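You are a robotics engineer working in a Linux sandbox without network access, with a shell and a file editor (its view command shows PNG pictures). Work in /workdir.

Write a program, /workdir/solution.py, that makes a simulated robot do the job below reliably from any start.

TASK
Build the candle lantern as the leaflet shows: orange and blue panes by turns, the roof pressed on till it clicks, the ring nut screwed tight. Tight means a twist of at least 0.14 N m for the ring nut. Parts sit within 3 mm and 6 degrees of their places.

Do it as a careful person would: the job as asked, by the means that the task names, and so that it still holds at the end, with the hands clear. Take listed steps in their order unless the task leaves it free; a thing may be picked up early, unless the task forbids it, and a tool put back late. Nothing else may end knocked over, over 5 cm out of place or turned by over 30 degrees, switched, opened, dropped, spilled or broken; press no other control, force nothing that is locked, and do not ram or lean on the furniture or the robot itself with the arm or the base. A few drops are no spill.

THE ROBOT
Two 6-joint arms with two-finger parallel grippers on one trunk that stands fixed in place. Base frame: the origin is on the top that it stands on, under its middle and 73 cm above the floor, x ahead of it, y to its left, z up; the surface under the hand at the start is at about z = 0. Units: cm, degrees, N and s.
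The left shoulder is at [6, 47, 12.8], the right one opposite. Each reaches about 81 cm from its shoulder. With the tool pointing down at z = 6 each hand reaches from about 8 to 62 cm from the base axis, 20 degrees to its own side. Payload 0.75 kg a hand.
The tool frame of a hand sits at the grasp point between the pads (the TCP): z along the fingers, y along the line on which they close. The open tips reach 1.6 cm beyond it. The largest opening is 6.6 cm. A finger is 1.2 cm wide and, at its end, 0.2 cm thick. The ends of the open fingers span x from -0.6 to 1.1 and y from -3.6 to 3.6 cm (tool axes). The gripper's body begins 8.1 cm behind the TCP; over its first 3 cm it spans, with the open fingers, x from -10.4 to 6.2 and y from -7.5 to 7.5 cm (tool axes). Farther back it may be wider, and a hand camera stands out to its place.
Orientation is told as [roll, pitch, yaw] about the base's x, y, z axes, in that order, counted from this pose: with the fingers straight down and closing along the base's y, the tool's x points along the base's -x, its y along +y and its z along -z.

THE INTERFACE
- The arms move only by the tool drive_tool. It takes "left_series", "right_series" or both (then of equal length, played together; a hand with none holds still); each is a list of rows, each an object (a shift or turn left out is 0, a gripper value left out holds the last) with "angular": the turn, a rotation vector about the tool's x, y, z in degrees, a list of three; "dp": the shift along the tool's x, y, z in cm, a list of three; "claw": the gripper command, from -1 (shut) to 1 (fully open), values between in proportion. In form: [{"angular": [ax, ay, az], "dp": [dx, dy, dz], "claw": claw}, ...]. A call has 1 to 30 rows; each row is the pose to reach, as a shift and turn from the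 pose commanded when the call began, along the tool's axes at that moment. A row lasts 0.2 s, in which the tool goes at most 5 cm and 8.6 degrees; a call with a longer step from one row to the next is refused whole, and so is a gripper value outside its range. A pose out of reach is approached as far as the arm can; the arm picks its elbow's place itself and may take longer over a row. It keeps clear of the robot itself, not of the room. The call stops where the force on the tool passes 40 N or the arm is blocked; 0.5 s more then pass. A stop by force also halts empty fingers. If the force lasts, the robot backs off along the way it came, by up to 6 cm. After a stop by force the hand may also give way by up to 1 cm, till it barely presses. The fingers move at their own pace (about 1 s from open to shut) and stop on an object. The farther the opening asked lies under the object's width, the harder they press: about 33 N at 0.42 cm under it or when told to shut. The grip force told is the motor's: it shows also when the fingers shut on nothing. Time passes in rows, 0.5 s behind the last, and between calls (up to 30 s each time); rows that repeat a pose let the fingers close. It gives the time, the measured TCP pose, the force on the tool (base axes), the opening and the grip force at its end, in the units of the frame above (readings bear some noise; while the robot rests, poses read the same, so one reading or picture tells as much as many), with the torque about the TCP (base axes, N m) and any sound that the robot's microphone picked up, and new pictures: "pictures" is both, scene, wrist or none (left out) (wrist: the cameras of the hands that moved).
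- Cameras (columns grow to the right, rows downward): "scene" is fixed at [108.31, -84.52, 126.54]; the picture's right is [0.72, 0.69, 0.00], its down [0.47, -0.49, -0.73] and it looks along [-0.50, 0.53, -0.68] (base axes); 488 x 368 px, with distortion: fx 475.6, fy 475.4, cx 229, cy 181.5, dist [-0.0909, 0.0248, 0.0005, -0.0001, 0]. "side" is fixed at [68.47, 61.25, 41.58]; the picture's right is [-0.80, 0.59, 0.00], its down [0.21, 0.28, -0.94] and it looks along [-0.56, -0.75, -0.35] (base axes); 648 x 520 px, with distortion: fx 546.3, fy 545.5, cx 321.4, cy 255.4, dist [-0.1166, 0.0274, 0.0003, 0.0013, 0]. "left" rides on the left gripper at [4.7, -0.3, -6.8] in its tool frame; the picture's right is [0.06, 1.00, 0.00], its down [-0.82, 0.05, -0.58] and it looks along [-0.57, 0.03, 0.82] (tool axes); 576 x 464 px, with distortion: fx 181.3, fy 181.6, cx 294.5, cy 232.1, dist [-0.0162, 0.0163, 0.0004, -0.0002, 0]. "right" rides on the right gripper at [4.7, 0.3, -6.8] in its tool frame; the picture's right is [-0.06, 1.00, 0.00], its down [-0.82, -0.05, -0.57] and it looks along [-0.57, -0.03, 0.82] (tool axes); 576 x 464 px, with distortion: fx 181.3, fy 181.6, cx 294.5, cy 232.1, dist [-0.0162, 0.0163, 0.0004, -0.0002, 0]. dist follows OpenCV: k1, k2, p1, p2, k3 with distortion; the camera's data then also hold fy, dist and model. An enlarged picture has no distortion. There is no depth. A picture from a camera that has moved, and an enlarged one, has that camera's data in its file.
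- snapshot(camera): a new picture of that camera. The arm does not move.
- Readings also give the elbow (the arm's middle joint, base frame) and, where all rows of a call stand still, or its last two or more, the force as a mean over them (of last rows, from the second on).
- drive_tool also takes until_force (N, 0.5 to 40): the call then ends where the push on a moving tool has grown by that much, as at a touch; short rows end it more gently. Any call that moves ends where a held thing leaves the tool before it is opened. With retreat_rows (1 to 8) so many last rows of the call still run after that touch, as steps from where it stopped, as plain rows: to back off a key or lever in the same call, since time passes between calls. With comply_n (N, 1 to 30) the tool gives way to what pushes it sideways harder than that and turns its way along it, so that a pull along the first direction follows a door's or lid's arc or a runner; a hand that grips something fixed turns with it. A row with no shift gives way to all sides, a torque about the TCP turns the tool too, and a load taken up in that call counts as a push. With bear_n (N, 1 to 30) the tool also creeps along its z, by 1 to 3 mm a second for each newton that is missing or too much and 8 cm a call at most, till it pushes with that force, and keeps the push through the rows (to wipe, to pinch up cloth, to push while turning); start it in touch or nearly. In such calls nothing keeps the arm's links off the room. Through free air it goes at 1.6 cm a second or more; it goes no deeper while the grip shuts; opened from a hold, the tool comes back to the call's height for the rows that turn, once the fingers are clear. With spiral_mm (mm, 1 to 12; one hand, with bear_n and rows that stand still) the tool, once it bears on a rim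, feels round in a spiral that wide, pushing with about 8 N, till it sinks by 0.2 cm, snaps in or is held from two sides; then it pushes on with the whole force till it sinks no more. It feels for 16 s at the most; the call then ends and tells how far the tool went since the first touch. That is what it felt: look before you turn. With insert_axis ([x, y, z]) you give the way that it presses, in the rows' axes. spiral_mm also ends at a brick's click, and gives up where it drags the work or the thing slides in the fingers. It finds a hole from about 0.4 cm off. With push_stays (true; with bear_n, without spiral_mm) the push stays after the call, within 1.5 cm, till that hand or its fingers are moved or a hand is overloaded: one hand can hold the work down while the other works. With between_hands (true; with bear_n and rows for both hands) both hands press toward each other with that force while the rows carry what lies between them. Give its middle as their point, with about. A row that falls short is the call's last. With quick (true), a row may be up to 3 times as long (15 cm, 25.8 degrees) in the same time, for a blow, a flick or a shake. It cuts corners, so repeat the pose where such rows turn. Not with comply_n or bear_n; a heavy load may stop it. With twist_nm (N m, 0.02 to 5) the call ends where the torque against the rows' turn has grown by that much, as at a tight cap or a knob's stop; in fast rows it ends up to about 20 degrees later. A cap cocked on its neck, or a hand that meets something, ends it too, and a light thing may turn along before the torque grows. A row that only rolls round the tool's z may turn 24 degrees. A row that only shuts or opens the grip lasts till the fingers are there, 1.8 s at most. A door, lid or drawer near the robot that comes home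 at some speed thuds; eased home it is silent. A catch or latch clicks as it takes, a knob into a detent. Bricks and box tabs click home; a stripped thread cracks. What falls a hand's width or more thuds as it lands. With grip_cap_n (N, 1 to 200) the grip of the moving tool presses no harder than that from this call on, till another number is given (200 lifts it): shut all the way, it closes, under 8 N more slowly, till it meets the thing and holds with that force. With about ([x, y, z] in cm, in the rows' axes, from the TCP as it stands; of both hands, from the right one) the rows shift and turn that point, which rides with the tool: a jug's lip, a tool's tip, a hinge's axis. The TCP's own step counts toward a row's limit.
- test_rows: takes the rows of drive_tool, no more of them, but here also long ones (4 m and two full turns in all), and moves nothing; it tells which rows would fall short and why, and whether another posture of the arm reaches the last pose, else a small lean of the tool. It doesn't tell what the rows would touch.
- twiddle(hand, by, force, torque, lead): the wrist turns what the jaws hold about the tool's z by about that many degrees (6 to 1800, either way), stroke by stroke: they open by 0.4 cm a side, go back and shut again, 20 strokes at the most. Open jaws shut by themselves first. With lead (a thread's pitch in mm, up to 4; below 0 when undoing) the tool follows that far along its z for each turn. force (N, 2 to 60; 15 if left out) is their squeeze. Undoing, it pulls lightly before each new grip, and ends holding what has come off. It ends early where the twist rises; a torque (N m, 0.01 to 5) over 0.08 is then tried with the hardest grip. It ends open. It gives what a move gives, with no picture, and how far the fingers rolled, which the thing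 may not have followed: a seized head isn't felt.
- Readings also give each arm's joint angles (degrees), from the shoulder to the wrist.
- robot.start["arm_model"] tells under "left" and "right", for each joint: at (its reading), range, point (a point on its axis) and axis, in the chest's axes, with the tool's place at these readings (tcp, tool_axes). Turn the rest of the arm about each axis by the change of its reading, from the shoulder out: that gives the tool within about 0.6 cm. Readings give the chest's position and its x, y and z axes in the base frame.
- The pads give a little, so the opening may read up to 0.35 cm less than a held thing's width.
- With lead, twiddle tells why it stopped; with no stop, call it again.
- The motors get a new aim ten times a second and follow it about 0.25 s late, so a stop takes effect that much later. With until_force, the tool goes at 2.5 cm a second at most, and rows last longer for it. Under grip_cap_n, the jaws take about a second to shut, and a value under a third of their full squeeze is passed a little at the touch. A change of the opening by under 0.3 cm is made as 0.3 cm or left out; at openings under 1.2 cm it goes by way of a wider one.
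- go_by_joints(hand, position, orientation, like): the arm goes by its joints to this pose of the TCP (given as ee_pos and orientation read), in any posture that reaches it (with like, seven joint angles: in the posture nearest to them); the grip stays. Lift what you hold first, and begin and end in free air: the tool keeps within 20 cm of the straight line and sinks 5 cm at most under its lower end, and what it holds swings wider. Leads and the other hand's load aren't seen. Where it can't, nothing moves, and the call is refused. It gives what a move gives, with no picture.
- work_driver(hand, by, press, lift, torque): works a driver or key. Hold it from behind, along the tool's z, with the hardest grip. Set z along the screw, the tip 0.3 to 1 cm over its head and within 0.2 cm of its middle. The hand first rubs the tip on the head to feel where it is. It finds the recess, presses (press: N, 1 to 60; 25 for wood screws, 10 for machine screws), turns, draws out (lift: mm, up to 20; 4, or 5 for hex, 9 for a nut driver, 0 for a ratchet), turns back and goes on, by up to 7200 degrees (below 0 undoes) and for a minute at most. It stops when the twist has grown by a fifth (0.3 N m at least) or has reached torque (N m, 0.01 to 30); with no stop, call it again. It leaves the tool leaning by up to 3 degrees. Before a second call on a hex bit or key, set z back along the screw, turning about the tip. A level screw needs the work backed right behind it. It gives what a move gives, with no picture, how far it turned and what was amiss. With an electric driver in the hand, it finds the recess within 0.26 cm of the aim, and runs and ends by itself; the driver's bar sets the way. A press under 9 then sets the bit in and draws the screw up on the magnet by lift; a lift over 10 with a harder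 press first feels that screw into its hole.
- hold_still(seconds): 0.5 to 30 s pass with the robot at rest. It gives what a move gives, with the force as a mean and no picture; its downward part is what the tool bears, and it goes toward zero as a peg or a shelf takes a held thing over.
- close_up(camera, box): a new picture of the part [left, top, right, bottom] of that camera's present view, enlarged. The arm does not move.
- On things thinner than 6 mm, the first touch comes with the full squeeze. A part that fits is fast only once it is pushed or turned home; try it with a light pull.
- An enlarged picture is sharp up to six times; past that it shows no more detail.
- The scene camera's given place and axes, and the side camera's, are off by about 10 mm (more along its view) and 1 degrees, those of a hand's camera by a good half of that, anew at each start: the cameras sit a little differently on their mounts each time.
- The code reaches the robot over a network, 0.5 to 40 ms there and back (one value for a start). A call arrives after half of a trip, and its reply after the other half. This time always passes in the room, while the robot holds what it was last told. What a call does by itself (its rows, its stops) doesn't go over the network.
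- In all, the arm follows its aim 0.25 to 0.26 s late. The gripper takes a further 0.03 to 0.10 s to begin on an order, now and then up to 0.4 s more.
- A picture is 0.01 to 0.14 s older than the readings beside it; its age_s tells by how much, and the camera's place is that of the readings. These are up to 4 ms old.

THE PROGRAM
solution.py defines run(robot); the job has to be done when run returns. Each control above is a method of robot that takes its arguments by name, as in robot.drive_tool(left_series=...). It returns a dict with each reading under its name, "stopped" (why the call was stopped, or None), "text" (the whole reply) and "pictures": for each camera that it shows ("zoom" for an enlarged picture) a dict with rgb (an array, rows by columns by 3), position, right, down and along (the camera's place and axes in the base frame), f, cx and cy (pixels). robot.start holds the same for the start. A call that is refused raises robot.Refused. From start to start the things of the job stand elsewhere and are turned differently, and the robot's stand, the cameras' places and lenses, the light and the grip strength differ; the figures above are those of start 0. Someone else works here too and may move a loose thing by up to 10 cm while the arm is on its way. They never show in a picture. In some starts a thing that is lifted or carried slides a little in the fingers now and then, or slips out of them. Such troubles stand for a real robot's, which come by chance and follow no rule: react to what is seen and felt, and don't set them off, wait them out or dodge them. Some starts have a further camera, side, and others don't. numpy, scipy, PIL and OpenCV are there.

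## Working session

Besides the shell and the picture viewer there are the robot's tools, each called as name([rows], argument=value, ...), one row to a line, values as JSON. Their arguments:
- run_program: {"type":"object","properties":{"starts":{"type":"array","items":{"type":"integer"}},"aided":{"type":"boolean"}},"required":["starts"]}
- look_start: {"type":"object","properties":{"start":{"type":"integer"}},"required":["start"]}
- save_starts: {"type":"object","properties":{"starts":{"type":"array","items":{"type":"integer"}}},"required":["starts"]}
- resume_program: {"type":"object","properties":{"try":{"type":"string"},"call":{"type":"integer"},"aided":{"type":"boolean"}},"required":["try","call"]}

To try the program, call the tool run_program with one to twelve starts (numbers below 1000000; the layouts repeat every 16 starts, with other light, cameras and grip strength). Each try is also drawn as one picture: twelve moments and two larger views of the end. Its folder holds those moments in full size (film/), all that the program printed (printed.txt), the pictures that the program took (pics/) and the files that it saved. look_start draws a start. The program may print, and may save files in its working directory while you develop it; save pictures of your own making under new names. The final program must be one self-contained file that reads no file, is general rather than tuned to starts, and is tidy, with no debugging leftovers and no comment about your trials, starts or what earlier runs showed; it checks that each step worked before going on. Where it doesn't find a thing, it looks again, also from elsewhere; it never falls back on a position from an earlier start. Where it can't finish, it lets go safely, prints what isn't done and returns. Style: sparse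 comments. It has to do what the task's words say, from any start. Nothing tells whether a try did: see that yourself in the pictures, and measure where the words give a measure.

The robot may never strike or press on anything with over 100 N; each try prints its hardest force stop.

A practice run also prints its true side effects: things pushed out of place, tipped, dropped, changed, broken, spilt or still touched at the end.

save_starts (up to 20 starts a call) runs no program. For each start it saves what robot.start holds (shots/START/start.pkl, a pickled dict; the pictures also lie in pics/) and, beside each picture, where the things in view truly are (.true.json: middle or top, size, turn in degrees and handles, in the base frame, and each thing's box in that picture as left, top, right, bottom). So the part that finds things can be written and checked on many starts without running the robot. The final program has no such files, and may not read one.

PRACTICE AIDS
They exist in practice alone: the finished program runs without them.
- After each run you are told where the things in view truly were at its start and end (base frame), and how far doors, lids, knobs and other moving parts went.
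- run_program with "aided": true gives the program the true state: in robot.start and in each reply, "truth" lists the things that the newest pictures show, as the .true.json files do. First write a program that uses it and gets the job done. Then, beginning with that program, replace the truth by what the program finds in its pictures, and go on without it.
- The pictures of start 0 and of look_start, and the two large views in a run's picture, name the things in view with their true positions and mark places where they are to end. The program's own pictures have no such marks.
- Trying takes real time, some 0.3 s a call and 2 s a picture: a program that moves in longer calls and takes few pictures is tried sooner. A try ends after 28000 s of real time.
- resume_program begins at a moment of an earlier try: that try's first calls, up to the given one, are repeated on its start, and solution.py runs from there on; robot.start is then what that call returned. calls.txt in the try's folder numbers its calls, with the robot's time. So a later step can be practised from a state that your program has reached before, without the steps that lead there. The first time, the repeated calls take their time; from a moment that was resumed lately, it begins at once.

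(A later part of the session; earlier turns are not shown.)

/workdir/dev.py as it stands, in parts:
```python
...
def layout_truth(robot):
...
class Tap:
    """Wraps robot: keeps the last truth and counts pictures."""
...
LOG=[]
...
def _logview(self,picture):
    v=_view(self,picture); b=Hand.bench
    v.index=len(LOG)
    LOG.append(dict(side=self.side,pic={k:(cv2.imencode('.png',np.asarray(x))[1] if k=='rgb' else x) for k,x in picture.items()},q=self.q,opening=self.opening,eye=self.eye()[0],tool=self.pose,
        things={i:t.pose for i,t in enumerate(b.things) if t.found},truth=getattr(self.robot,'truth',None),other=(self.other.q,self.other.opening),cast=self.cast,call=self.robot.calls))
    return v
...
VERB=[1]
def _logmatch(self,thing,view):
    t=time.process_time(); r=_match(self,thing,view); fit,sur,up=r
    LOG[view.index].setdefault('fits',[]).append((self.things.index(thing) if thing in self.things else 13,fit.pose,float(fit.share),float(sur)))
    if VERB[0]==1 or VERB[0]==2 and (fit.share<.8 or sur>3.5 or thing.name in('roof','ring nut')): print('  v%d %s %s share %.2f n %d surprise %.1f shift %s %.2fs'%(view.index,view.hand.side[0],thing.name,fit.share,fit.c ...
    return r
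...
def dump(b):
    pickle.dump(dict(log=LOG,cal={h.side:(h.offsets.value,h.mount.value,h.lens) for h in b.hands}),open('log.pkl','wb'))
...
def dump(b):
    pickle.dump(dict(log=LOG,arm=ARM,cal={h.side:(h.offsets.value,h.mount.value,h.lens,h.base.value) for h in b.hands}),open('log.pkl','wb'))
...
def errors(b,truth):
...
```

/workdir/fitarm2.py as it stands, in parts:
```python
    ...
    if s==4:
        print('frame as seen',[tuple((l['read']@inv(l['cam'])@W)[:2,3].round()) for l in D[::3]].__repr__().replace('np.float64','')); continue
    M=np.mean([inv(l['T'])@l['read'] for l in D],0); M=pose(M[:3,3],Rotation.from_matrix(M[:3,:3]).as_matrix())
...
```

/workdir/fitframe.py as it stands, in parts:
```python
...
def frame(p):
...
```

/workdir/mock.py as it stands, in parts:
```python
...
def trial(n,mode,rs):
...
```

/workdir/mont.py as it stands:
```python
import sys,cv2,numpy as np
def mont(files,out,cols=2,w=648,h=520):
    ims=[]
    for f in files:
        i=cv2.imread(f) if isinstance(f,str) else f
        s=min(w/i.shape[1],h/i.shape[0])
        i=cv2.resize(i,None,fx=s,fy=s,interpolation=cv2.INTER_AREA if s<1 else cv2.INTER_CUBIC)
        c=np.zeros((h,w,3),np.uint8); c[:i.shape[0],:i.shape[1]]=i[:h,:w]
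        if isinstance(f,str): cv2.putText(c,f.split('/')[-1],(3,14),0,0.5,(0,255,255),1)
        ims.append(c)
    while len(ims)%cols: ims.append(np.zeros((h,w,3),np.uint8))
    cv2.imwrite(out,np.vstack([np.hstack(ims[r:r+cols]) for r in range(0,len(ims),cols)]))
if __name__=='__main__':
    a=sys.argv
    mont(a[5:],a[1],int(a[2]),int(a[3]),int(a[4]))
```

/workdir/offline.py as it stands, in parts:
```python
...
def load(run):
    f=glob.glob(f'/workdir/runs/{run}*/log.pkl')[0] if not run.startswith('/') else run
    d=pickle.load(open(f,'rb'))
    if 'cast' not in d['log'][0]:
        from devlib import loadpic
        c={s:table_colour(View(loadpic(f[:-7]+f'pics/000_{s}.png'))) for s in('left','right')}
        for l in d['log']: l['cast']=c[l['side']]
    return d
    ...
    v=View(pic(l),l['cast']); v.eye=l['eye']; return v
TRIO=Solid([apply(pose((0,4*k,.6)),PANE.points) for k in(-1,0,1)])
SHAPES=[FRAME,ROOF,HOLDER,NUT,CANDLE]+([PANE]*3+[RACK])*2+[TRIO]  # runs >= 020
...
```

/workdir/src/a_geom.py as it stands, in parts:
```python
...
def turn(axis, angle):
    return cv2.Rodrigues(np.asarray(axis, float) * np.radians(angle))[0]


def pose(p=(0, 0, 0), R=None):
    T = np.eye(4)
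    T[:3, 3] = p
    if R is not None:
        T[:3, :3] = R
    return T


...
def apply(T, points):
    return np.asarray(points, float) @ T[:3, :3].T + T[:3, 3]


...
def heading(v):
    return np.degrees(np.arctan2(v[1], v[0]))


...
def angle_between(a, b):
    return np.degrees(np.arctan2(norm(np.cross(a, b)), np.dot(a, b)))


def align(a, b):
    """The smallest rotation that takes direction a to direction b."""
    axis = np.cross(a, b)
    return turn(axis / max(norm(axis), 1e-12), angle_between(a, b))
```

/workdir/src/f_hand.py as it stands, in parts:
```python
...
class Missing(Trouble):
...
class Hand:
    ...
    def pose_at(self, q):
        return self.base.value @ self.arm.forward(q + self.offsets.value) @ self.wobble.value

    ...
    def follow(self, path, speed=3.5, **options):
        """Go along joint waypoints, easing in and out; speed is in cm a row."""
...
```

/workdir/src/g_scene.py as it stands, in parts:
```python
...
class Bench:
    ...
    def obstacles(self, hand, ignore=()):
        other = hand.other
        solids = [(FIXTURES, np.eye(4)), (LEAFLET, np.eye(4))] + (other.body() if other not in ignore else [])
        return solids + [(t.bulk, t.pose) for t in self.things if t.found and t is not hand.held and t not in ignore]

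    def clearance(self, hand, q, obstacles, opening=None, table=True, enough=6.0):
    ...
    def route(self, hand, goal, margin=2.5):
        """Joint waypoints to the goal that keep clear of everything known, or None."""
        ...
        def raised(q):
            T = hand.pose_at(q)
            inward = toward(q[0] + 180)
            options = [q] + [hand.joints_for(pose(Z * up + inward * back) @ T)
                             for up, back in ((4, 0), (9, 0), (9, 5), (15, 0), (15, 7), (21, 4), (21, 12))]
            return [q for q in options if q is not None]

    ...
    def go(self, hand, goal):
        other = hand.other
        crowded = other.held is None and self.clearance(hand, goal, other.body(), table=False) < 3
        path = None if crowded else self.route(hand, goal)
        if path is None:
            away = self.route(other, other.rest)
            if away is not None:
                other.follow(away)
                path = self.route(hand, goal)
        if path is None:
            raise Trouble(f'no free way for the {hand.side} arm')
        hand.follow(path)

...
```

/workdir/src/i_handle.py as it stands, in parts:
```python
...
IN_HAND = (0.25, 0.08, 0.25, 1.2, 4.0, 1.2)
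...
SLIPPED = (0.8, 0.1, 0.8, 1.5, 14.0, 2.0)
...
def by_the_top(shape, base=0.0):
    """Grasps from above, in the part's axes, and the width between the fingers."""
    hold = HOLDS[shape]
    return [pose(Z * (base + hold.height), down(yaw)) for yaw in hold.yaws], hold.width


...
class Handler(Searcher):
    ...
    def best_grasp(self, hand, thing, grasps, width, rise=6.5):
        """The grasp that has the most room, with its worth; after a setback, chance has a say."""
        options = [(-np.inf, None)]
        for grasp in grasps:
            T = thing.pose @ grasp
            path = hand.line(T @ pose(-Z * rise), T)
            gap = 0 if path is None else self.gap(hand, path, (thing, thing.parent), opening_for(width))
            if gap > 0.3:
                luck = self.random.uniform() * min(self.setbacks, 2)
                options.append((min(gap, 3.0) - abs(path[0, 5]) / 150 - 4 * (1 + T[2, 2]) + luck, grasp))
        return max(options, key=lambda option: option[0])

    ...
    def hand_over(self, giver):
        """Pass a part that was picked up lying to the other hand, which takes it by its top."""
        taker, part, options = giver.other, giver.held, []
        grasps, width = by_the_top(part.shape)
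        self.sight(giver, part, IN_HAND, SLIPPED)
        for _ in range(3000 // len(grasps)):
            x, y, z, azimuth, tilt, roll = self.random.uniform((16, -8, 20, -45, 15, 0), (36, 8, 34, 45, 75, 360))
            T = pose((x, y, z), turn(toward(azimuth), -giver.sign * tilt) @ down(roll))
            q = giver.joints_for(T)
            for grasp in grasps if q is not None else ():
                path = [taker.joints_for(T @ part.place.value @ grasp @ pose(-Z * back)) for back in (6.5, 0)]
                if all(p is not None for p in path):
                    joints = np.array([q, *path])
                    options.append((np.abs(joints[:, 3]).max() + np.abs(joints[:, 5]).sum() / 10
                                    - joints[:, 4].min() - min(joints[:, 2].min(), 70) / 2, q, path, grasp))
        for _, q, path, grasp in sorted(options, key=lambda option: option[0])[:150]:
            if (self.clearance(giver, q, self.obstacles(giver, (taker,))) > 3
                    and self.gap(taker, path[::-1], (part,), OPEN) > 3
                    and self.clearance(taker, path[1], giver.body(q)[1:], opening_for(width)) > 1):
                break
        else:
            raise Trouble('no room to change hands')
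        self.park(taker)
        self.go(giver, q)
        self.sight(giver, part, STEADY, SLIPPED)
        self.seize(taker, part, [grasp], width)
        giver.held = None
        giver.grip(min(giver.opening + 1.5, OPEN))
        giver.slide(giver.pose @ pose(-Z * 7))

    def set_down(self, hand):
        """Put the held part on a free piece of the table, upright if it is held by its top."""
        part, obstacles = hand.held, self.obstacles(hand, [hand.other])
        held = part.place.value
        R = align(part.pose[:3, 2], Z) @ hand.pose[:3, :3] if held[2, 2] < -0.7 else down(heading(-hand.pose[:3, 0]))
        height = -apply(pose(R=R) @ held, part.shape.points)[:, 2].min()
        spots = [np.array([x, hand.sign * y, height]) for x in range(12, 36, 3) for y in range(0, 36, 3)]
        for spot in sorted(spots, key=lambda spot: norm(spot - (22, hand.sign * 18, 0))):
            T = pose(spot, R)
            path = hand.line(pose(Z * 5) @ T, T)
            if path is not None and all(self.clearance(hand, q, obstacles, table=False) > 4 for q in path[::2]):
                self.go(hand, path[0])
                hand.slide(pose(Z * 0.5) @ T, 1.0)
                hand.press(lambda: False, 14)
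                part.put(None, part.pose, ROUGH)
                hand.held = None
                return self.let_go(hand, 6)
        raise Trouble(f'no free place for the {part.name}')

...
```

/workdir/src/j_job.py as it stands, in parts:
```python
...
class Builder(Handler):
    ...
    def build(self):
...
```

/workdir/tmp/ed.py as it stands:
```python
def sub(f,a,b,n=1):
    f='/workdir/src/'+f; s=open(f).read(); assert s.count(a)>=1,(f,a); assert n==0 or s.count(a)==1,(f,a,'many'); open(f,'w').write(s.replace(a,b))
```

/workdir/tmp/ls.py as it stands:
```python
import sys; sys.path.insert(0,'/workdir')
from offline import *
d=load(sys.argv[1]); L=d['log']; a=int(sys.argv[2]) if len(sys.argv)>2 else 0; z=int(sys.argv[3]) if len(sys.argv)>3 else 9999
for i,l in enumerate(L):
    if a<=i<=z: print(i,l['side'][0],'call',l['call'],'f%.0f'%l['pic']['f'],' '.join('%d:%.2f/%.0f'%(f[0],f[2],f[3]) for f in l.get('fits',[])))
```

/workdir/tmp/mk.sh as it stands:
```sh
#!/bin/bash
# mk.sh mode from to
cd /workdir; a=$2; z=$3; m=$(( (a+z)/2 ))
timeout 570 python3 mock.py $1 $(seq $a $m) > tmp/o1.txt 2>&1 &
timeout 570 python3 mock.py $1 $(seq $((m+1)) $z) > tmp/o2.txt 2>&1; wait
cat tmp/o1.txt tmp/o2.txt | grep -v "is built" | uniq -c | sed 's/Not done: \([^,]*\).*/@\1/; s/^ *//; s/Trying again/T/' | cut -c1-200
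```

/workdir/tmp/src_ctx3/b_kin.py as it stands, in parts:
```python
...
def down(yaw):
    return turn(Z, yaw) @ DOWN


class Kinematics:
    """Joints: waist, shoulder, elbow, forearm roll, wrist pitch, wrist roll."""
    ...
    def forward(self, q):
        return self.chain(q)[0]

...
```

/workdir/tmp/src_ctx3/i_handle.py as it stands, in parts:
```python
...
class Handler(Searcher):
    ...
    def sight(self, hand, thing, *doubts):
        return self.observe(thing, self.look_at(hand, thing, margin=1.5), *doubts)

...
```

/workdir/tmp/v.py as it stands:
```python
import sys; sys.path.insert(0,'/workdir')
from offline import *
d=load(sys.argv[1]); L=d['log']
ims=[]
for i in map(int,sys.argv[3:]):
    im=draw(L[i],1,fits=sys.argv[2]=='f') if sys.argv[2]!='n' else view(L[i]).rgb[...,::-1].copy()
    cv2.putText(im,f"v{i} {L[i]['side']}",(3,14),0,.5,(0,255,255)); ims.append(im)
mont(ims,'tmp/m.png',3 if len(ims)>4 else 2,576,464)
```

```bash
cd /workdir && python3 - <<'E'
import sys; sys.path.insert(0,'/workdir/tmp')
from ed import sub
sub('i_handle.py',"""                luck = self.random.uniform() * min(self.setbacks, 2)
                options.append((min(gap, 3.0) - abs(path[0, 5]) / 150 - 4 * (1 + T[2, 2]) + luck, grasp))
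""","""                awkward = abs(path[0, 5]) / 150 + angle_between(T[:3, 2], -Z) / 35 + 3 * (-0.7 < grasp[2, 2] < -0.1)
                options.append((min(gap, 2.5) - awkward + self.random.uniform() * min(self.setbacks, 2), grasp))
""")
sub('i_handle.py',"""        R = align(part.pose[:3, 2], Z) @ hand.pose[:3, :3] if held[2, 2] < -0.7 else down(heading(-hand.pose[:3, 0]))
        height = -apply(pose(R=R) @ held, part.shape.points)[:, 2].min()
        spots = [np.array([x, hand.sign * y, height]) for x in range(12, 36, 3) for y in range(0, 36, 3)]
        for spot in sorted(spots, key=lambda spot: norm(spot - (22, hand.sign * 18, 0))):
            T = pose(spot, R)
            path""","""        axis = DOWN @ held[:3, 2]
        R = align(axis, Z if axis[2] > 0.7 else axis * [1, 1, 0]) @ DOWN
        height = -apply(pose(R=R) @ held, part.shape.points)[:, 2].min()
        spots = [np.array([x, hand.sign * y, height]) for x in range(12, 36, 3) for y in range(0, 36, 3)]
        for spot, yaw in product(sorted(spots, key=lambda spot: norm(spot - (22, hand.sign * 18, 0))), (-45, -135)):
            T = pose(spot, turn(Z, hand.sign * yaw) @ R)
            path""")
sub('i_handle.py',"""        grasps, width = by_the_top(part.shape)
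        self.sight(giver, part, IN_HAND, SLIPPED)
""","""        grasps, width = by_the_top(part.shape)
        self.sight(giver, part, IN_HAND, SLIPPED)
        if part.place.value[2, 2] < -0.17:
            self.set_down(giver)
            raise Missing(part)
""")
E
tmp/mk.sh - 0 15; tmp/mk.sh m 16 31
```

```text
1 0  calls 299 looks 71 cpu 18 hold:r drag(20,-3) cand:l drag(19,5) roof:l nut:r nut:l~50
1 1  calls 285 looks 69 cpu 18 hold:r cand:r drag(18,5) roof:l nut:r nut:l~48
1 2  calls 301 looks 71 cpu 19 hold:r cand:l drag(19,-3) drag(18,4) roof:l nut:r nut:l~44
1 3  calls 302 looks 71 cpu 17 hold:r drag(20,-3) cand:l drag(19,4) roof:l nut:r nut:l~47
1 4  calls 298 looks 71 cpu 18 hold:r cand:l drag(19,-4) drag(18,5) roof:l nut:r nut:l~48
1 5  calls 302 looks 71 cpu 19 hold:r cand:l drag(26,-6) drag(19,6) roof:l nut:r~19 nut:l~56
1 6  calls 282 looks 69 cpu 15 hold:r cand:r drag(29,10) roof:l nut:r nut:l~51
1 7  calls 298 looks 71 cpu 19 hold:r cand:l drag(19,-3) drag(19,5) roof:l nut:r nut:l~48
1 8  calls 302 looks 71 cpu 18 hold:r cand:l drag(24,-6) drag(25,8) roof:l nut:r~32 nut:l~59
1 9  calls 314 looks 73 cpu 19 hold:r drag(20,-3) cand:l drag(19,-5) drag(18,5) roof:l nut:r nut:l~54
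1 10  calls 288 looks 69 cpu 18 hold:r cand:l drag(19,5) roof:l nut:r nut:l~51
1 11  calls 300 looks 71 cpu 18 hold:r cand:l drag(21,-4) drag(19,5) roof:l nut:r nut:l~50
1 T: the ring nut is not where it was.
1 12  calls 304 looks 73 cpu 18 hold:r cand:r drag(21,5) roof:l nut:r~19 nut:r nut:l~54
1 13  calls 296 looks 71 cpu 20 hold:r cand:r drag(20,-4) drag(18,4) roof:l nut:r~18 nut:l~53
1 T: no place from which to watch.
1 14  calls 286 looks 70 cpu 23 hold:r cand:r drag(19,5) roof:l nut:r~11 nut:l~47
1 15  calls 314 looks 73 cpu 18 hold:r drag(20,-3) cand:l drag(19,-5) drag(19,5) roof:l nut:r~11 nut:l~44
1 0  calls 298 looks 71 cpu 19 hold:r drag(19,-3) cand:l drag(18,3) roof:l nut:r nut:l~44
1 1  calls 282 looks 69 cpu 18 hold:r cand:r drag(18,4) roof:l nut:r nut:l~48
1 2  calls 303 looks 71 cpu 17 hold:r cand:l drag(20,-5) drag(18,5) roof:l nut:r nut:l~53
1 3  calls 286 looks 69 cpu 16 hold:r cand:r drag(19,6) roof:l nut:r nut:l~50
1 4  calls 297 looks 71 cpu 21 hold:r cand:l drag(17,-4) drag(19,3) roof:l nut:r nut:l~48
1 5  calls 311 looks 73 cpu 22 drag(16,4) hold:l cand:l drag(19,-4) drag(18,5) roof:l nut:r nut:l~48
8 T: no free way for the right arm.
1 Giving up: no free way for the right arm. @the candle
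1 6  calls 35 looks 9 cpu 7 hold:r cand:r
1 7  calls 296 looks 71 cpu 19 hold:r cand:r drag(19,-3) drag(19,5) roof:l nut:r~11 nut:l~39
1 T: the ring nut is not where it was.
1 8  calls 337 looks 77 cpu 18 drag(26,1) hold:r cand:l drag(24,-6) drag(25,7) roof:l nut:r~32 nut:r~11 nut:l~51
1 9  calls 313 looks 73 cpu 19 hold:r drag(23,-2) cand:l drag(19,-3) drag(18,4) roof:l nut:r nut:l~53
1 10  calls 300 looks 71 cpu 19 hold:r cand:l drag(18,-3) drag(19,4) roof:l nut:r nut:l~44
1 11  calls 317 looks 73 cpu 20 drag(19,3) hold:r cand:l drag(19,-5) drag(19,3) roof:l nut:r nut:l~54
1 12  calls 312 looks 73 cpu 17 hold:r drag(32,2) cand:l drag(30,-9) drag(28,9) roof:l nut:r nut:l~50
1 T: no free way for the right arm.
1 13  calls 299 looks 72 cpu 21 hold:r cand:r drag(19,-3) drag(19,5) roof:l nut:r nut:l~48
1 14  calls 282 looks 69 cpu 20 hold:r cand:r drag(17,3) roof:l nut:r nut:l~54
1 15  calls 299 looks 71 cpu 19 hold:r drag(19,-3) cand:l drag(19,5) roof:l nut:r~32 nut:l~75
```

```bash
cd /workdir && cat > tmp/d1.py <<'E'
import sys; sys.path.insert(0,'/workdir')
from mock import *
_go=Bench.go
def near(b,w,q):
    return [(S[:3,3].round(1).tolist(),round(s.radius,1),round(g,1)) for s,S in b.obstacles(w) if (g:=b.clearance(w,q,[(s,S)],table=False))<3]
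def go(b,hand,goal):
    try: return _go(b,hand,goal)
    except Trouble:
        print(hand.side,'frame',b.frame.pose[:2,3],'from',hand.pose[:3,3],hand.q,near(b,hand,hand.q),'\n to',hand.pose_at(goal)[:3,3],goal,near(b,hand,goal),'\n other',hand.other.pose[:3,3],hand.other.q,near(b,hand.other,hand.other.q),b.route(hand.other,hand.other.rest) is None)
        raise SystemExit
Bench.go=go
for n in map(int,sys.argv[2:]):
    try: trial(n%16,sys.argv[1],n)
    except SystemExit: pass
E
python3 tmp/d1.py m 22 29 2>&1 | sed 's/np.float64//g' | cut -c1-350
```

```text
right frame [29.05 -8.02] from [28.28  4.19 10.35] [ 66.47  46.28  41.57   0.    92.09 149.59] [] 
 to [29.05 -8.02 18.  ] [59.41 18.72 73.79  0.   87.48 27.52] [] 
 other [31. 41. 26.] [-13.5  -19.11 103.64   0.    95.47  -0.5 ] [] False
right frame [18.3  -0.72] from [ 5.34  7.29 10.3 ] [ 90.67  41.31  50.8    0.06  87.89 -11.66] [([0.0, 0.0, 0.0], (65.0), (0.4))] 
 to [18.3  -0.72 18.  ] [ 75.09  24.49  64.83   0.06  90.69 -21.82] [] 
 other [31. 41. 26.] [-13.5  -19.11 103.64   0.    95.47  -0.5 ] [] False
```

```bash
cd /workdir && python3 - <<'E'
import sys; sys.path.insert(0,'/workdir/tmp')
from ed import sub
sub('g_scene.py',"((4, 0), (9, 0), (9, 5), (15, 0), (15, 7), (21, 4), (21, 12))","((4, 0), (8, 0), (11, 1), (9, 5), (15, 0), (15, 7), (21, 4), (21, 12))")
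sub('g_scene.py',"""                other.follow(away)
                path = self.route(hand, goal)
""","""                other.follow(away)
            path = self.route(hand, goal) or self.route(hand, goal, margin=1.2)
""")
sub('g_scene.py',"""            away = self.route(other, other.rest)
            if away is not None:
""","""            away = norm(other.q - other.rest) > 10 and self.route(other, other.rest)
            if away:
""")
E
cat >> dev.py <<'E'
def trace(b,robot,upto=None):
    """Prints one line a step, and troubles with the truth."""
    _p=b.persist; t0=time.time()
    def persist(step,*a):
        try: return _p(step,*a)
        finally:
            part=a[0] if a else {'fit_roof':b.roof,'fit_nut':b.nut}.get(step.__name__)
            NOTE.append('%s c%d v%d'%(part.name.replace(' pane','')[-6:] if part else step.__name__,robot.calls,len(LOG)))
            if step.__name__=='take_stock' and robot.truth: NOTE.append(str(errors(b,layout_truth(robot))))
    b.persist=persist
    _r=b.recover
    def recover(trouble):
        print('   at c%d v%d'%(robot.calls,len(LOG)),[(h.side[0],h.pose[:3,3].round(1).tolist(),h.opening,h.held and h.held.name) for h in b.hands if h.claw<1]); _r(trouble)
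    b.recover=recover
NOTE=[]
def main(robot):
    robot=Tap(robot); b=Builder(robot); VERB[0]=0; trace(b,robot)
    try: b.build()
    except Exception: traceback.print_exc(file=sys.stdout,limit=-3)
    print(' | '.join(NOTE),'cpu %.0f'%time.process_time()); dump(b)
E
python3 - <<'E'
s=open('/workdir/dev.py').read()
s=s.replace("things={i:t.pose for i,t in enumerate(b.things) if t.found}","things={INDEX(b,t):t.pose for t in b.things if t.found}")
s=s.replace("(self.things.index(thing) if thing in self.things else 13,fit.pose","(INDEX(self,thing),fit.pose")
s=s.replace("LOG=[]\n","LOG=[]\ndef INDEX(b,t): return 14 if t.shape is LANTERN else 13 if t is b.stand_in else [b.frame,b.roof,b.holder,b.nut,b.candle,*b.panes['orange'],b.racks['orange'],*b.panes['blue'],b.racks['blue']].index(t)\n",1)
open('/workdir/dev.py','w').write(s)
s=open('/workdir/offline.py').read()
s=s.replace("+[TRIO]","+[TRIO,LANTERN]").replace("apply(pose((0,4*k,.6)),PANE.points)","np.maximum(apply(pose((0,4*k,.6)),PANE.points),(-9,-9,2.6))")
open('/workdir/offline.py','w').write(s)
E
cat > solution.py <<'E'
import sys; sys.path.insert(0,'/workdir')
from dev import main
def run(robot): main(robot)
E
python3 mock.py m 22
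```

```text
Trying again: the ring nut is not where it was.
The lantern is built.
6  calls 306 looks 73 cpu 17 hold:r cand:r drag(25,7) roof:l nut:r~19 nut:r nut:l~44
```

run_program(starts=[4,8], aided=true)

```text
start 4: the program ran to its end; ended at 876 s after 534 calls; force stops 0; side effects: none; picture: runs/021_start4/film.png
truly, at the start (base frame, cm): lantern frame middle [17.8, -0.2, 5.8], turned -94.0 degrees; candle holder middle [6.4, -24.0, 2.6], turned 57.0 degrees; short candle middle [25.5, 13.6, 2.9], turned -166.0 degrees; orange pane middle [18.8, -27.6, 5.6], turned 180.0 degrees; orange pane middle [18.8, -23.6, 5.6], turned 180.0 degrees; orange pane middle [18.8, -19.6, 5.6], turned 180.0 degrees; blue pane middle [22.5, 24.1, 5.6], turned 169.0 degrees; blue pane middle [23.2, 28.0, 5.6], turned 169.0 degrees; blue pane middle [24.0, 32.0, 5.6], turned 169.0 degrees; lantern roof middle [-2.1, 17.7, 4.2], turned 93.0 degrees; ring nut middle [4.2, -15.3, 1.4], turned 96.0 degrees; pane holder middle [23.2, 27.9, 1.3], turned 79.0 degrees; pane holder middle [18.8, -23.5, 1.3], turned 90.0 degrees
truly, at the end (base frame, cm): lantern frame middle [18.7, 5.0, 5.8], turned -93.0 degrees; candle holder middle [18.7, 5.0, 4.0], turned 26.0 degrees; short candle middle [18.7, 5.1, 7.7], turned -137.0 degrees; orange pane middle [15.7, 0.2, 6.4], turned -32.0 degrees; orange pane middle [24.4, 4.7, 6.4], turned -93.0 degrees; orange pane middle [16.0, 10.0, 6.4], turned -153.0 degrees; blue pane middle [21.3, -0.1, 6.4], turned 27.0 degrees; blue pane middle [21.8, 9.8, 6.4], turned 147.0 degrees; blue pane middle [13.0, 5.2, 6.4], turned 87.0 degrees; lantern roof middle [18.7, 5.0, 14.9], turned 148.0 degrees; ring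 nut middle [18.7, 5.0, 20.6], turned -92.0 degrees; pane holder middle [23.2, 28.0, 1.3], turned 77.0 degrees; pane holder middle [18.8, -23.7, 1.3], turned 88.0 degrees
The lantern is built.
survey c41 v16 | take_stock c62 v26 | ['orange pane 0.5 0', 'orange pane 0.5 0', 'rack 0.5 0'] | holder c95 v34 | candle c137 v42 | orange c180 v50 | orange c209 v56 | orange c238 v62 | blue c281 v70 | blue c308 v76 | blue c342 v82 | roof c370 v88 | ng nut c530 v97 cpu 42

start 8: the program ran to its end; ended at 1038 s after 629 calls; force stops 0; side effects: none; picture: runs/021_start8/film.png
truly, at the start (base frame, cm): lantern frame middle [26.3, 1.5, 5.8], turned -46.0 degrees; candle holder middle [5.3, -23.9, 2.6], turned 36.0 degrees; short candle middle [13.4, 23.1, 2.9], turned -123.0 degrees; orange pane middle [20.6, -30.4, 5.6], turned -171.0 degrees; orange pane middle [20.0, -26.4, 5.6], turned -171.0 degrees; orange pane middle [19.3, -22.5, 5.6], turned -171.0 degrees; blue pane middle [21.5, 20.9, 5.6], turned -174.0 degrees; blue pane middle [21.1, 24.9, 5.6], turned -174.0 degrees; blue pane middle [20.7, 28.9, 5.6], turned -174.0 degrees; lantern roof middle [-4.1, 26.8, 4.2], turned -5.0 degrees; ring nut middle [10.2, 2.2, 1.4], turned -143.0 degrees; pane holder middle [21.1, 24.7, 1.3], turned 96.0 degrees; pane holder middle [19.9, -26.3, 1.3], turned 99.0 degrees
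truly, at the end (base frame, cm): lantern frame middle [25.4, 8.0, 5.8], turned -46.0 degrees; candle holder middle [25.4, 8.1, 4.0], turned -6.0 degrees; short candle middle [25.4, 8.1, 7.7], turned -166.0 degrees; orange pane middle [21.2, 4.0, 6.4], turned -46.0 degrees; orange pane middle [30.9, 6.5, 6.4], turned -106.0 degrees; orange pane middle [24.0, 13.5, 6.4], turned -166.0 degrees; blue pane middle [26.7, 2.4, 6.4], turned -166.0 degrees; blue pane middle [29.5, 12.0, 6.4], turned 134.0 degrees; blue pane middle [19.9, 9.6, 6.4], turned 74.0 degrees; lantern roof middle [25.4, 8.0, 14.9], turned 74.0 degrees; ring nut middle [25.4, 8.0, 20.6], turned -71.0 degrees; pane holder middle [21.1, 24.9, 1.3], turned 96.0 degrees; pane holder middle [19.9, -26.4, 1.3], turned 99.0 degrees
Trying again: the orange pane does not go in.
   at c179 v53 [('r', [20.0, -11.0, 21.6], 0.19, 'orange pane')]
Trying again: the right arm stopped in row 6 (right hand): the held thing left the tool; the commanded pose is now the measured one.
   at c397 v98 [('l', [26.0, 7.7, 22.0], 4.48, None), ('r', [11.7, -0.0, 7.5], 0.0, 'ring nut')]
Trying again: the ring nut does not go in.
   at c451 v109 [('l', [26.0, 7.6, 23.0], 0.1, 'ring nut')]
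Trying again: the ring nut does not go in.
   at c471 v114 [('l', [25.9, 7.7, 22.6], 0.1, 'ring nut')]
The lantern is built.
survey c43 v16 | take_stock c74 v30 | ['frame 0.5 1', 'roof 0.8 1', 'ring nut 0.5 1 lying', 'candle 0.7 0', 'orange pane 0.5 1', 'orange pane 0.5 1', 'orange pane 0.5 1', 'rack 0.6 1', 'blue pane 0.7 1', 'blue pane 0.8 1', 'blue pane 0.9 1', 'rack 0.8 1'] | holder c111 v38 | candle c144 v46 | orange c203 v59 | orange c232 v65 | orange c260 v71 | blue c304 v79 | blue c331 v85 | blue c360 v91 | roof c388 v97 | ng nut c625 v120 cpu 47
```

```bash
cd /workdir && ls runs/021_start8 && python3 tmp/ls.py 021_start8 46 54 | cut -c1-100; python3 tmp/ls.py 021_start8 96 120 | cut -c1-100; python3 tmp/v.py 021_start8 f 49 50 51 52 107 108 112 113 119
```

```text
calls.txt
film
film.png
log.pkl
pics
printed.txt
solution.py
46 r call 149 f312 0:1.00/0
47 r call 158 f288 0:0.98/1
48 r call 162 f599 5:0.99/2
49 l call 172 f358 0:0.97/1 5:1.00/1
50 r call 173 f343 0:0.99/2 5:1.00/2
51 l call 178 f382 0:0.95/1 5:0.98/2
52 r call 179 f342 0:0.99/1 5:0.98/3
53 l call 185 f604 0:0.95/1
54 l call 188 f356 0:0.99/1 5:0.92/3
96 r call 388 f622 0:1.00/1 1:0.96/1
97 r call 392 f895 3:1.00/1
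98 l call 407 f604 14:1.00/0
99 l call 409 f181 
100 l call 411 f1071 3:0.93/5 3:0.93/5 3:0.90/6 3:0.94/5 3:0.93/5
101 r call 416 f876 3:0.93/4
102 r call 422 f622 3:0.73/2
103 r call 424 f689 3:0.54/3 3:0.57/2
104 l call 428 f764 3:0.97/4
105 r call 442 f439 14:0.91/1 3:0.79/1
106 l call 443 f328 14:1.00/2 3:0.89/1
107 r call 450 f471 14:0.92/2 3:0.78/3
108 l call 451 f307 14:1.00/5 3:1.00/2
109 r call 457 f612 14:1.00/1
110 r call 461 f499 14:0.94/1 3:0.83/1
111 l call 462 f304 14:1.00/2 3:0.89/1
112 r call 470 f527 14:0.91/2 3:0.62/4 3:0.69/1
113 l call 471 f294 14:0.99/7 3:0.86/5
114 r call 477 f613 14:0.99/2
115 r call 481 f512 14:0.98/1 3:0.71/1
116 l call 482 f303 14:1.00/1 3:1.00/2
117 r call 489 f560 14:0.99/1 3:0.71/3
118 l call 490 f286 14:1.00/1 3:1.00/1
119 r call 625 f662 14:0.99/1 3:1.00/1
```

View /workdir/tmp/m.png

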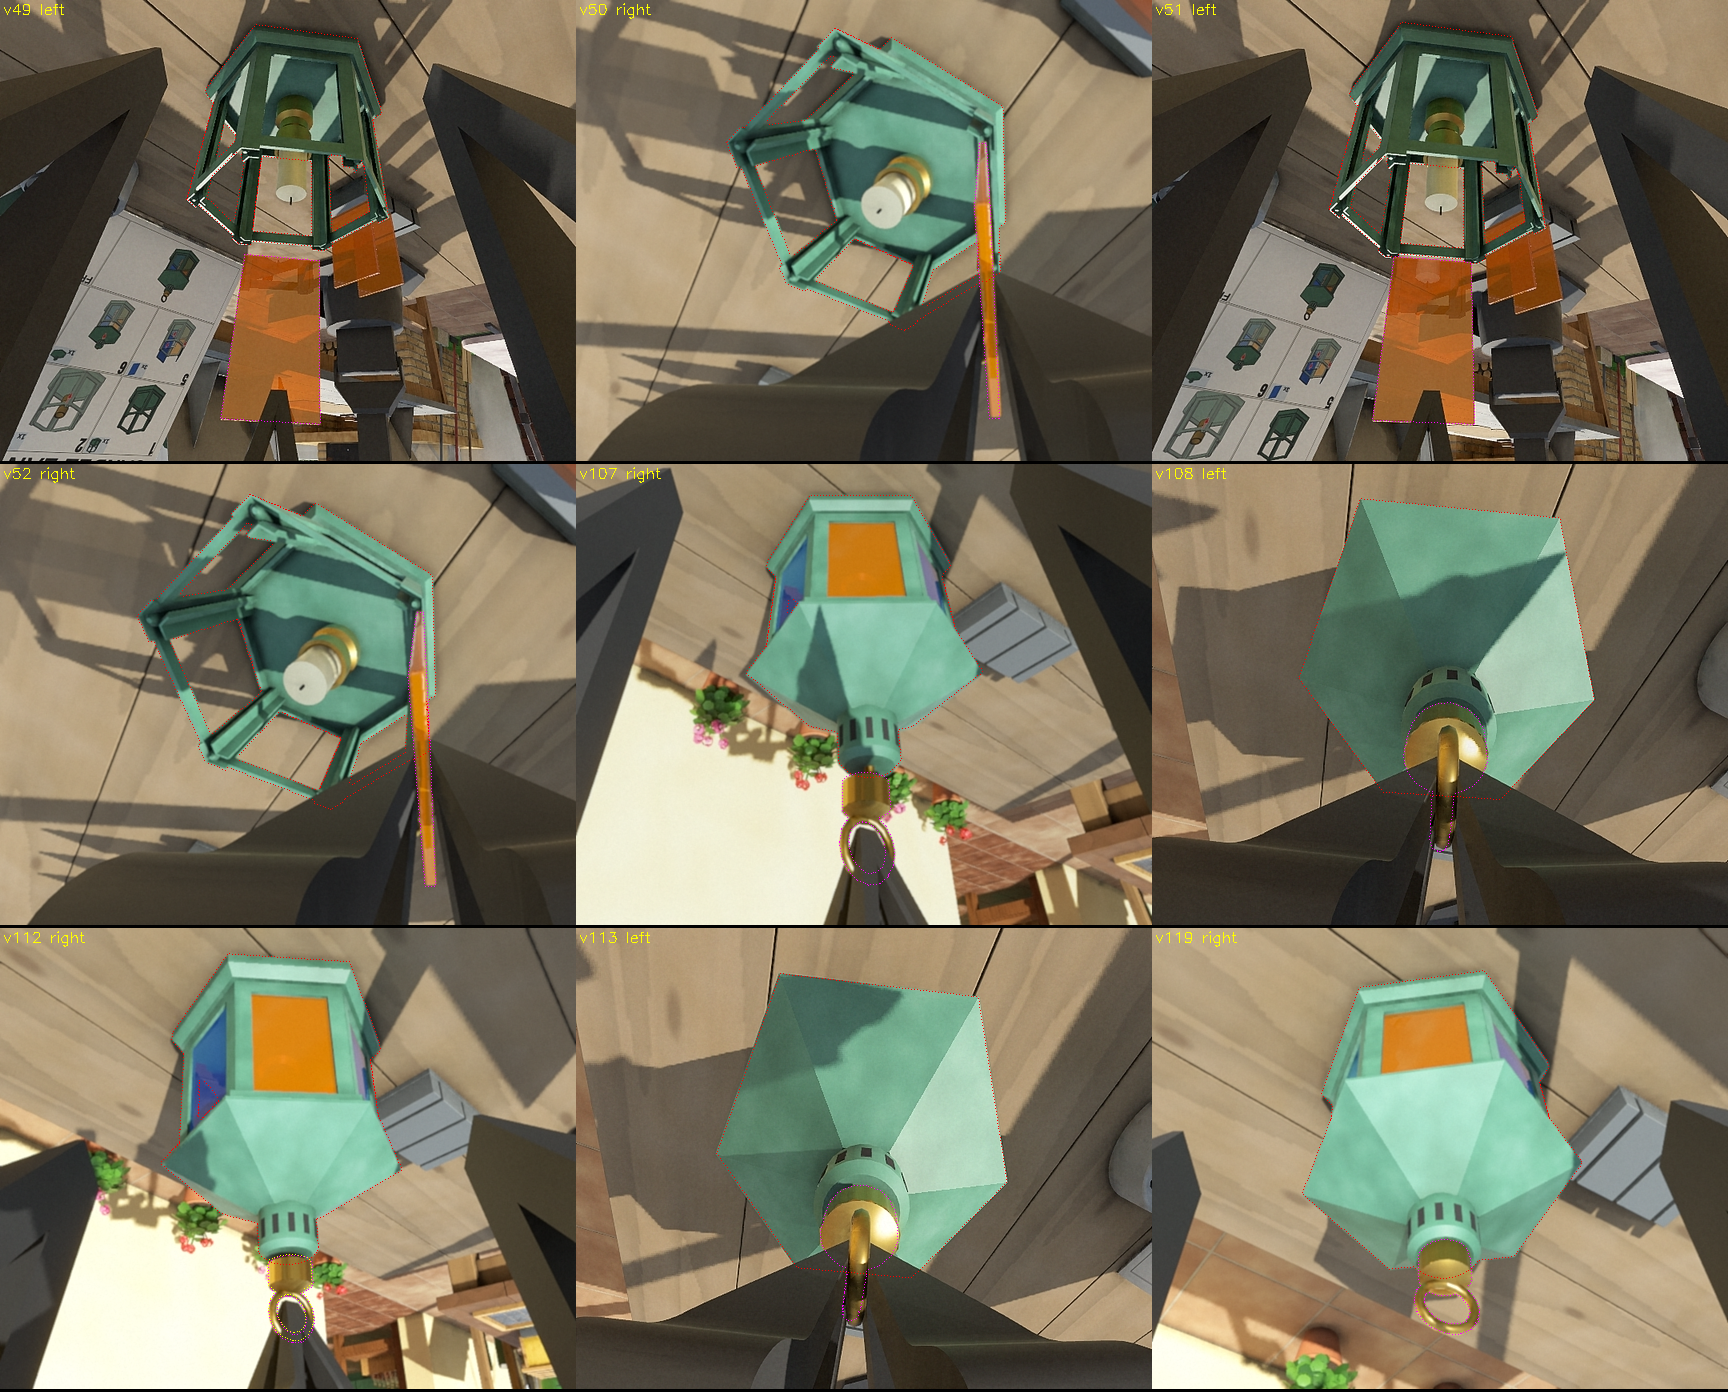

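```bash
cd /workdir && cat > tmp/arm.py <<'E'
import sys; sys.path.insert(0,'/workdir')
from offline import *
d=load(sys.argv[1]); a,z=int(sys.argv[2]),int(sys.argv[3]); idx=int(sys.argv[4]) if len(sys.argv)>4 else None
ev=[]
for side,aim,q,F,Tq,held,call,_ in d['arm']:
    if a<=call<=z:
        off,_,_,base=d['cal'][side]; T=base@Kinematics((6,47*(1 if side=='left' else -1),12.8)).forward(q+off)
        ev.append((call,'%s tcp %s lag %s F %s'%(side[0],T[:3,3].round(2),(aim-q).round(1),F)))
for i,l in enumerate(d['log']):
    if a<=l['call']<=z and idx is not None and idx in l['things']:
        Fr=l['things'].get(0,l['things'].get(14)); R=inv(Fr)@l['things'][idx]
        ev.append((l['call'],'v%d rel %s tilt %s frame %s'%(i,R[:3,3].round(2),np.degrees(R[:2,2]).round(1),Fr[:3,3].round(2))))
for c,s in sorted(ev): print(c,s)
E
python3 tmp/arm.py 021_start8 171 197 5; echo; python3 tmp/arm.py 021_start8 441 495 3
```

```text
171 l tcp [35.18  5.07 18.9 ] lag [-0.2 -0.5 -0.7 -0.2  0.1  0.3] F [-3.6  5.4 -1.3]
172 v49 rel [-5.74 -0.04 12.8 ] tilt [0.  0.2] frame [24.24 -7.02 -0.  ]
173 v50 rel [-5.71 -0.08 12.63] tilt [0.6 0.9] frame [24.24 -7.05 -0.  ]
174 r tcp [ 19.92 -11.14  21.94] lag [-0.2 -1.9  0.   0.2 -0.2 -0.2] F [ 1.4  2.4 -0.7]
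175 r tcp [ 19.97 -11.01  21.55] lag [ 0.   0.8 -0.2 -0.  -0.   0. ] F [-1.5 -3.9 10.4]
176 r tcp [ 19.99 -10.99  21.55] lag [ 0.   1.1 -0.1 -0.  -0.1  0. ] F [-1.2 -5.3 12. ]
177 r tcp [ 20.   -10.98  21.55] lag [ 0.   1.4 -0.1 -0.  -0.1  0.1] F [-0.6 -3.1 14.4]
178 v51 rel [-5.71  0.01 11.63] tilt [0.3 0.2] frame [24.22 -7.17 -0.02]
179 v52 rel [-5.92 -0.12 11.57] tilt [ 1.7 -0.1] frame [24.21 -6.89 -0.02]
181 r tcp [ 20.03 -10.99  24.53] lag [-0.  -0.3 -0.7  0.   0.1 -0. ] F [-1.  -4.6 -3.3]
183 r tcp [ 30.63 -41.82  26.02] lag [-0.  -1.3 -0.  -0.1  0.1  0.4] F [3.7 1.8 0.9]
184 l tcp [34.14  6.71 23.03] lag [-0.1 -2.5 -1.2  0.1  0.5 -0.3] F [-0.4 -0.1 -0.5]
185 v53 rel [-19.26 -29.83  15.92] tilt [ 1.2 -1.3] frame [24.22 -6.92 -0.02]
186 r tcp [ 19.77 -10.84  22.69] lag [-0.2 -0.2 -0.8  0.1 -0.2 -0.5] F [-1.8 -4.4 -2.1]
187 l tcp [25.22  6.84 20.49] lag [-0.2 -2.2  0.3 -0.4 -0.5 -0.1] F [ 1.8 -4.2  0.7]
188 v54 rel [-5.85  0.28 12.68] tilt [-0.  -0.1] frame [24.26 -7.06 -0.02]
189 v55 rel [-5.72  0.19 12.01] tilt [-0.4  0.7] frame [24.2  -7.06 -0.01]
190 r tcp [ 19.87 -11.04  22.46] lag [-0.5 -1.2 -0.   0.4 -0.1 -0.7] F [0.2 3.9 1.5]
191 r tcp [ 20.12 -11.07  22.6 ] lag [-0.2 -1.2 -0.7 -0.  -0.1  0. ] F [-0.1 -0.4 -1.2]
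192 r tcp [ 20.03 -11.01  22.61] lag [ 0.1 -1.2 -0.2  0.  -0.1  0. ] F [1.4 2.2 0.4]
193 r tcp [ 20.16 -10.73  21.47] lag [-0.  -0.3 -0.2  0.1  0.   0. ] F [-1.4 -1.6  1. ]
194 v56 rel [-5.72 -0.03 10.79] tilt [1.4 1.1] frame [24.24 -7.07 -0.02]
195 v57 rel [-5.72 -0.04 10.76] tilt [1.9 1.3] frame [24.3  -7.13 -0.02]
196 r tcp [ 20.02 -10.97  19.52] lag [-0.4 -2.1  0.1  0.4 -0.2 -0.5] F [2.5 4.3 0.9]
197 r tcp [ 20.11 -10.93  17.75] lag [-0.2 -0.3  0.3  0.2 -0.3 -0.3] F [-0.1  1.2  1.6]

441 r tcp [10.88 -8.92 24.83] lag [ 0.2  0.1 -0.1 -0.2  0.1  0.2] F [0.2 0.  1.4]
442 v105 rel [ 0.07  0.   20.18] tilt [-0.3 -0.3] frame [25.9   7.52 -0.01]
443 v106 rel [-0.07 -0.37 19.96] tilt [1.2 1.2] frame [25.91  7.66 -0.01]
444 l tcp [25.93  7.89 23.56] lag [-0.2 -0.1 -0.1  0.   0.3 -0.6] F [-1.   1.1 -0.2]
445 l tcp [25.88  7.75 23.76] lag [-0.2 -1.5 -0.4  0.1 -0.2 -0.3] F [-0.7  1.5 -3.2]
446 l tcp [25.96  7.52 22.99] lag [ 0.   0.  -0.2  0.  -0.   0.1] F [-1.8  4.4  2.6]
447 l tcp [25.96  7.51 22.99] lag [ 0.   0.4 -0.1  0.  -0.   0.1] F [-1.5  4.   4.2]
448 l tcp [25.97  7.51 22.99] lag [-0.   0.7 -0.1  0.1 -0.1 -0.1] F [-2.6  4.2  7.3]
449 l tcp [26.    7.51 22.99] lag [-0.   0.9  0.1  0.1 -0.2 -0.1] F [-0.8  2.2 12.3]
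450 v107 rel [-0.05 -0.22 18.94] tilt [-0.2 -0.8] frame [25.93  7.63  0.01]
451 v108 rel [-0.24 -0.34 19.16] tilt [ 1.4 -0.9] frame [26.09  7.93  0.03]
453 l tcp [26.04  7.45 26.03] lag [-0.  -0.1 -1.  -0.1  0.3 -0.1] F [-2.5  5.3 -4.1]
455 l tcp [31.64 39.8  26.07] lag [ 0.3 -1.2 -0.3 -0.3 -0.   0.5] F [ 3.3 -1.1  1.9]
456 r tcp [17.21 -4.91 29.99] lag [-0.3  0.  -1.4  0.3  0.6 -0.2] F [-2.3 -6.2 -4.8]
457 v109 rel [25.92 19.34 22.13] tilt [1.7 2.1] frame [25.93  7.79  0.04]
458 r tcp [ 30.7  -41.74  26.07] lag [-0.2 -1.2  0.   0.1 -0.2  0. ] F [3.4 1.3 3.1]
459 l tcp [25.8   7.87 24.14] lag [-0.1 -0.2 -0.9  0.2  0.2 -0.1] F [-0.3  3.6 -2.3]
460 r tcp [ 11.64 -11.06  26.95] lag [ 0.2  0.1 -0.8 -0.2 -0.6  0.1] F [ 0.  -3.  -1.1]
461 v110 rel [ 0.02  0.08 20.28] tilt [-0.  -0.1] frame [25.91  7.68  0.04]
462 v111 rel [ 0.1   0.02 20.17] tilt [ 0.3 -0.2] frame [25.88  7.66  0.04]
463 l tcp [25.83  7.93 23.26] lag [-0.1 -2.4 -0.2  0.1 -0.1 -0.1] F [ 2.7 -5.9  2.2]
464 l tcp [25.81  7.8  23.27] lag [-0.1 -1.4 -0.9 -0.   0.2  0.2] F [-0.8 -0.5 -1. ]
465 l tcp [25.78  7.81 23.47] lag [ 0.1 -1.4 -0.7 -0.1  0.3  0. ] F [-1.3  2.7 -3.5]
466 l tcp [25.89  7.68 22.87] lag [-0.   0.3 -0.3 -0.   0.  -0. ] F [-1.8  1.5  3.4]
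467 l tcp [25.86  7.77 22.68] lag [-0.   0.5 -0.3 -0.2 -0.3 -0. ] F [-3.8  6.8  8.4]
468 l tcp [25.86  7.78 22.68] lag [-0.   0.8 -0.4 -0.2 -0.3 -0. ] F [-3.4  8.3  9.1]
469 l tcp [25.86  7.78 22.68] lag [ 0.   1.1 -0.2 -0.2 -0.4 -0. ] F [-5.7 11.4 10.9]
470 v112 rel [ 0.03 -0.04 18.75] tilt [-0.7 -1.2] frame [25.85  7.75  0.03]
471 v113 rel [ 0.33  0.06 18.38] tilt [0.3 0.1] frame [25.81  7.12  0.01]
473 l tcp [25.82  7.64 25.65] lag [-0.1 -0.  -1.2 -0.1  0.5  0.2] F [-2.2  5.3 -4.1]
475 l tcp [31.66 39.77 26.09] lag [ 0.3 -1.3 -0.2 -0.2 -0.   0.2] F [ 3.4 -1.   0.6]
476 r tcp [12.46 -2.56 30.08] lag [ 0.   0.1 -1.3  0.1  0.5  0.1] F [-1.4 -6.9 -5.2]
477 v114 rel [26.43 19.74 21.75] tilt [1.2 1.2] frame [25.78  7.19  0.03]
478 r tcp [ 30.69 -41.74  26.06] lag [-0.3 -1.3  0.1  0.  -0.4 -0.3] F [2.8 0.8 2. ]
479 l tcp [25.87  7.99 24.64] lag [-0.3  0.  -1.1  0.1  0.2 -0.1] F [-2.2  5.3 -3.8]
480 r tcp [ 6.01 -8.79 30.88] lag [ 0.1  0.2 -1.4  0.2  0.6  0. ] F [ 0.  -4.3 -2.6]
481 v115 rel [ 0.16  0.12 20.38] tilt [-0.  0.] frame [25.92  7.64  0.03]
482 v116 rel [ 0.21 -0.03 20.65] tilt [-0.6  0.9] frame [25.84  7.63  0.03]
483 l tcp [25.77  7.9  23.46] lag [ 0.2 -0.2 -0.  -0.1 -0.2 -0.2] F [0.1 0.6 0.2]
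484 l tcp [25.8   7.9  23.45] lag [ 0.2 -1.4 -0.9  0.  -0.1  0.1] F [-0.8  1.3 -1.8]
485 l tcp [25.85  7.77 22.68] lag [ 0.   0.1 -0.3 -0.1 -0.1  0. ] F [-2.5  7.3  1.3]
486 l tcp [25.85  7.8  22.68] lag [ 0.   0.5 -0.3 -0.1 -0.2  0. ] F [-2.3  6.1  4.9]
487 l tcp [25.85  7.8  22.67] lag [ 0.   0.8 -0.3 -0.1 -0.2  0. ] F [-1.8  6.  13.8]
488 l tcp [25.84  7.8  22.68] lag [-0.   1.2 -0.3  0.  -0.3  0. ] F [-3.   6.4 14. ]
489 v117 rel [-0.02  0.04 18.74] tilt [-0.3 -1.2] frame [25.91  7.71  0.02]
490 v118 rel [ 0.04 -0.01 18.62] tilt [-0.3 -0.1] frame [25.88  7.53  0.02]
491 l tcp [25.84  7.77 22.61] lag [ 0.1 -2.6  0.3 -0.2 -1.  -0. ] F [ 0.8 -1.6  0.6]
492 l tcp [25.86  7.63 22.64] lag [-0.  -1.2 -0.4  0.1 -0.8 -0.1] F [-2.4  4.4  1.5]
493 l tcp [25.87  7.62 22.64] lag [ 0.  -1.4 -0.2  0.3 -1.   0. ] F [-2.9  3.9  0.5]
494 l tcp [25.9   7.57 22.63] lag [-0.  -1.2 -0.4  0.  -0.7  0. ] F [-1.6  3.   5.5]
495 l tcp [25.9   7.62 22.63] lag [-0.  -0.3  0.3 -0.  -0.6 -0. ] F [-0.2  1.4 13.5]
```

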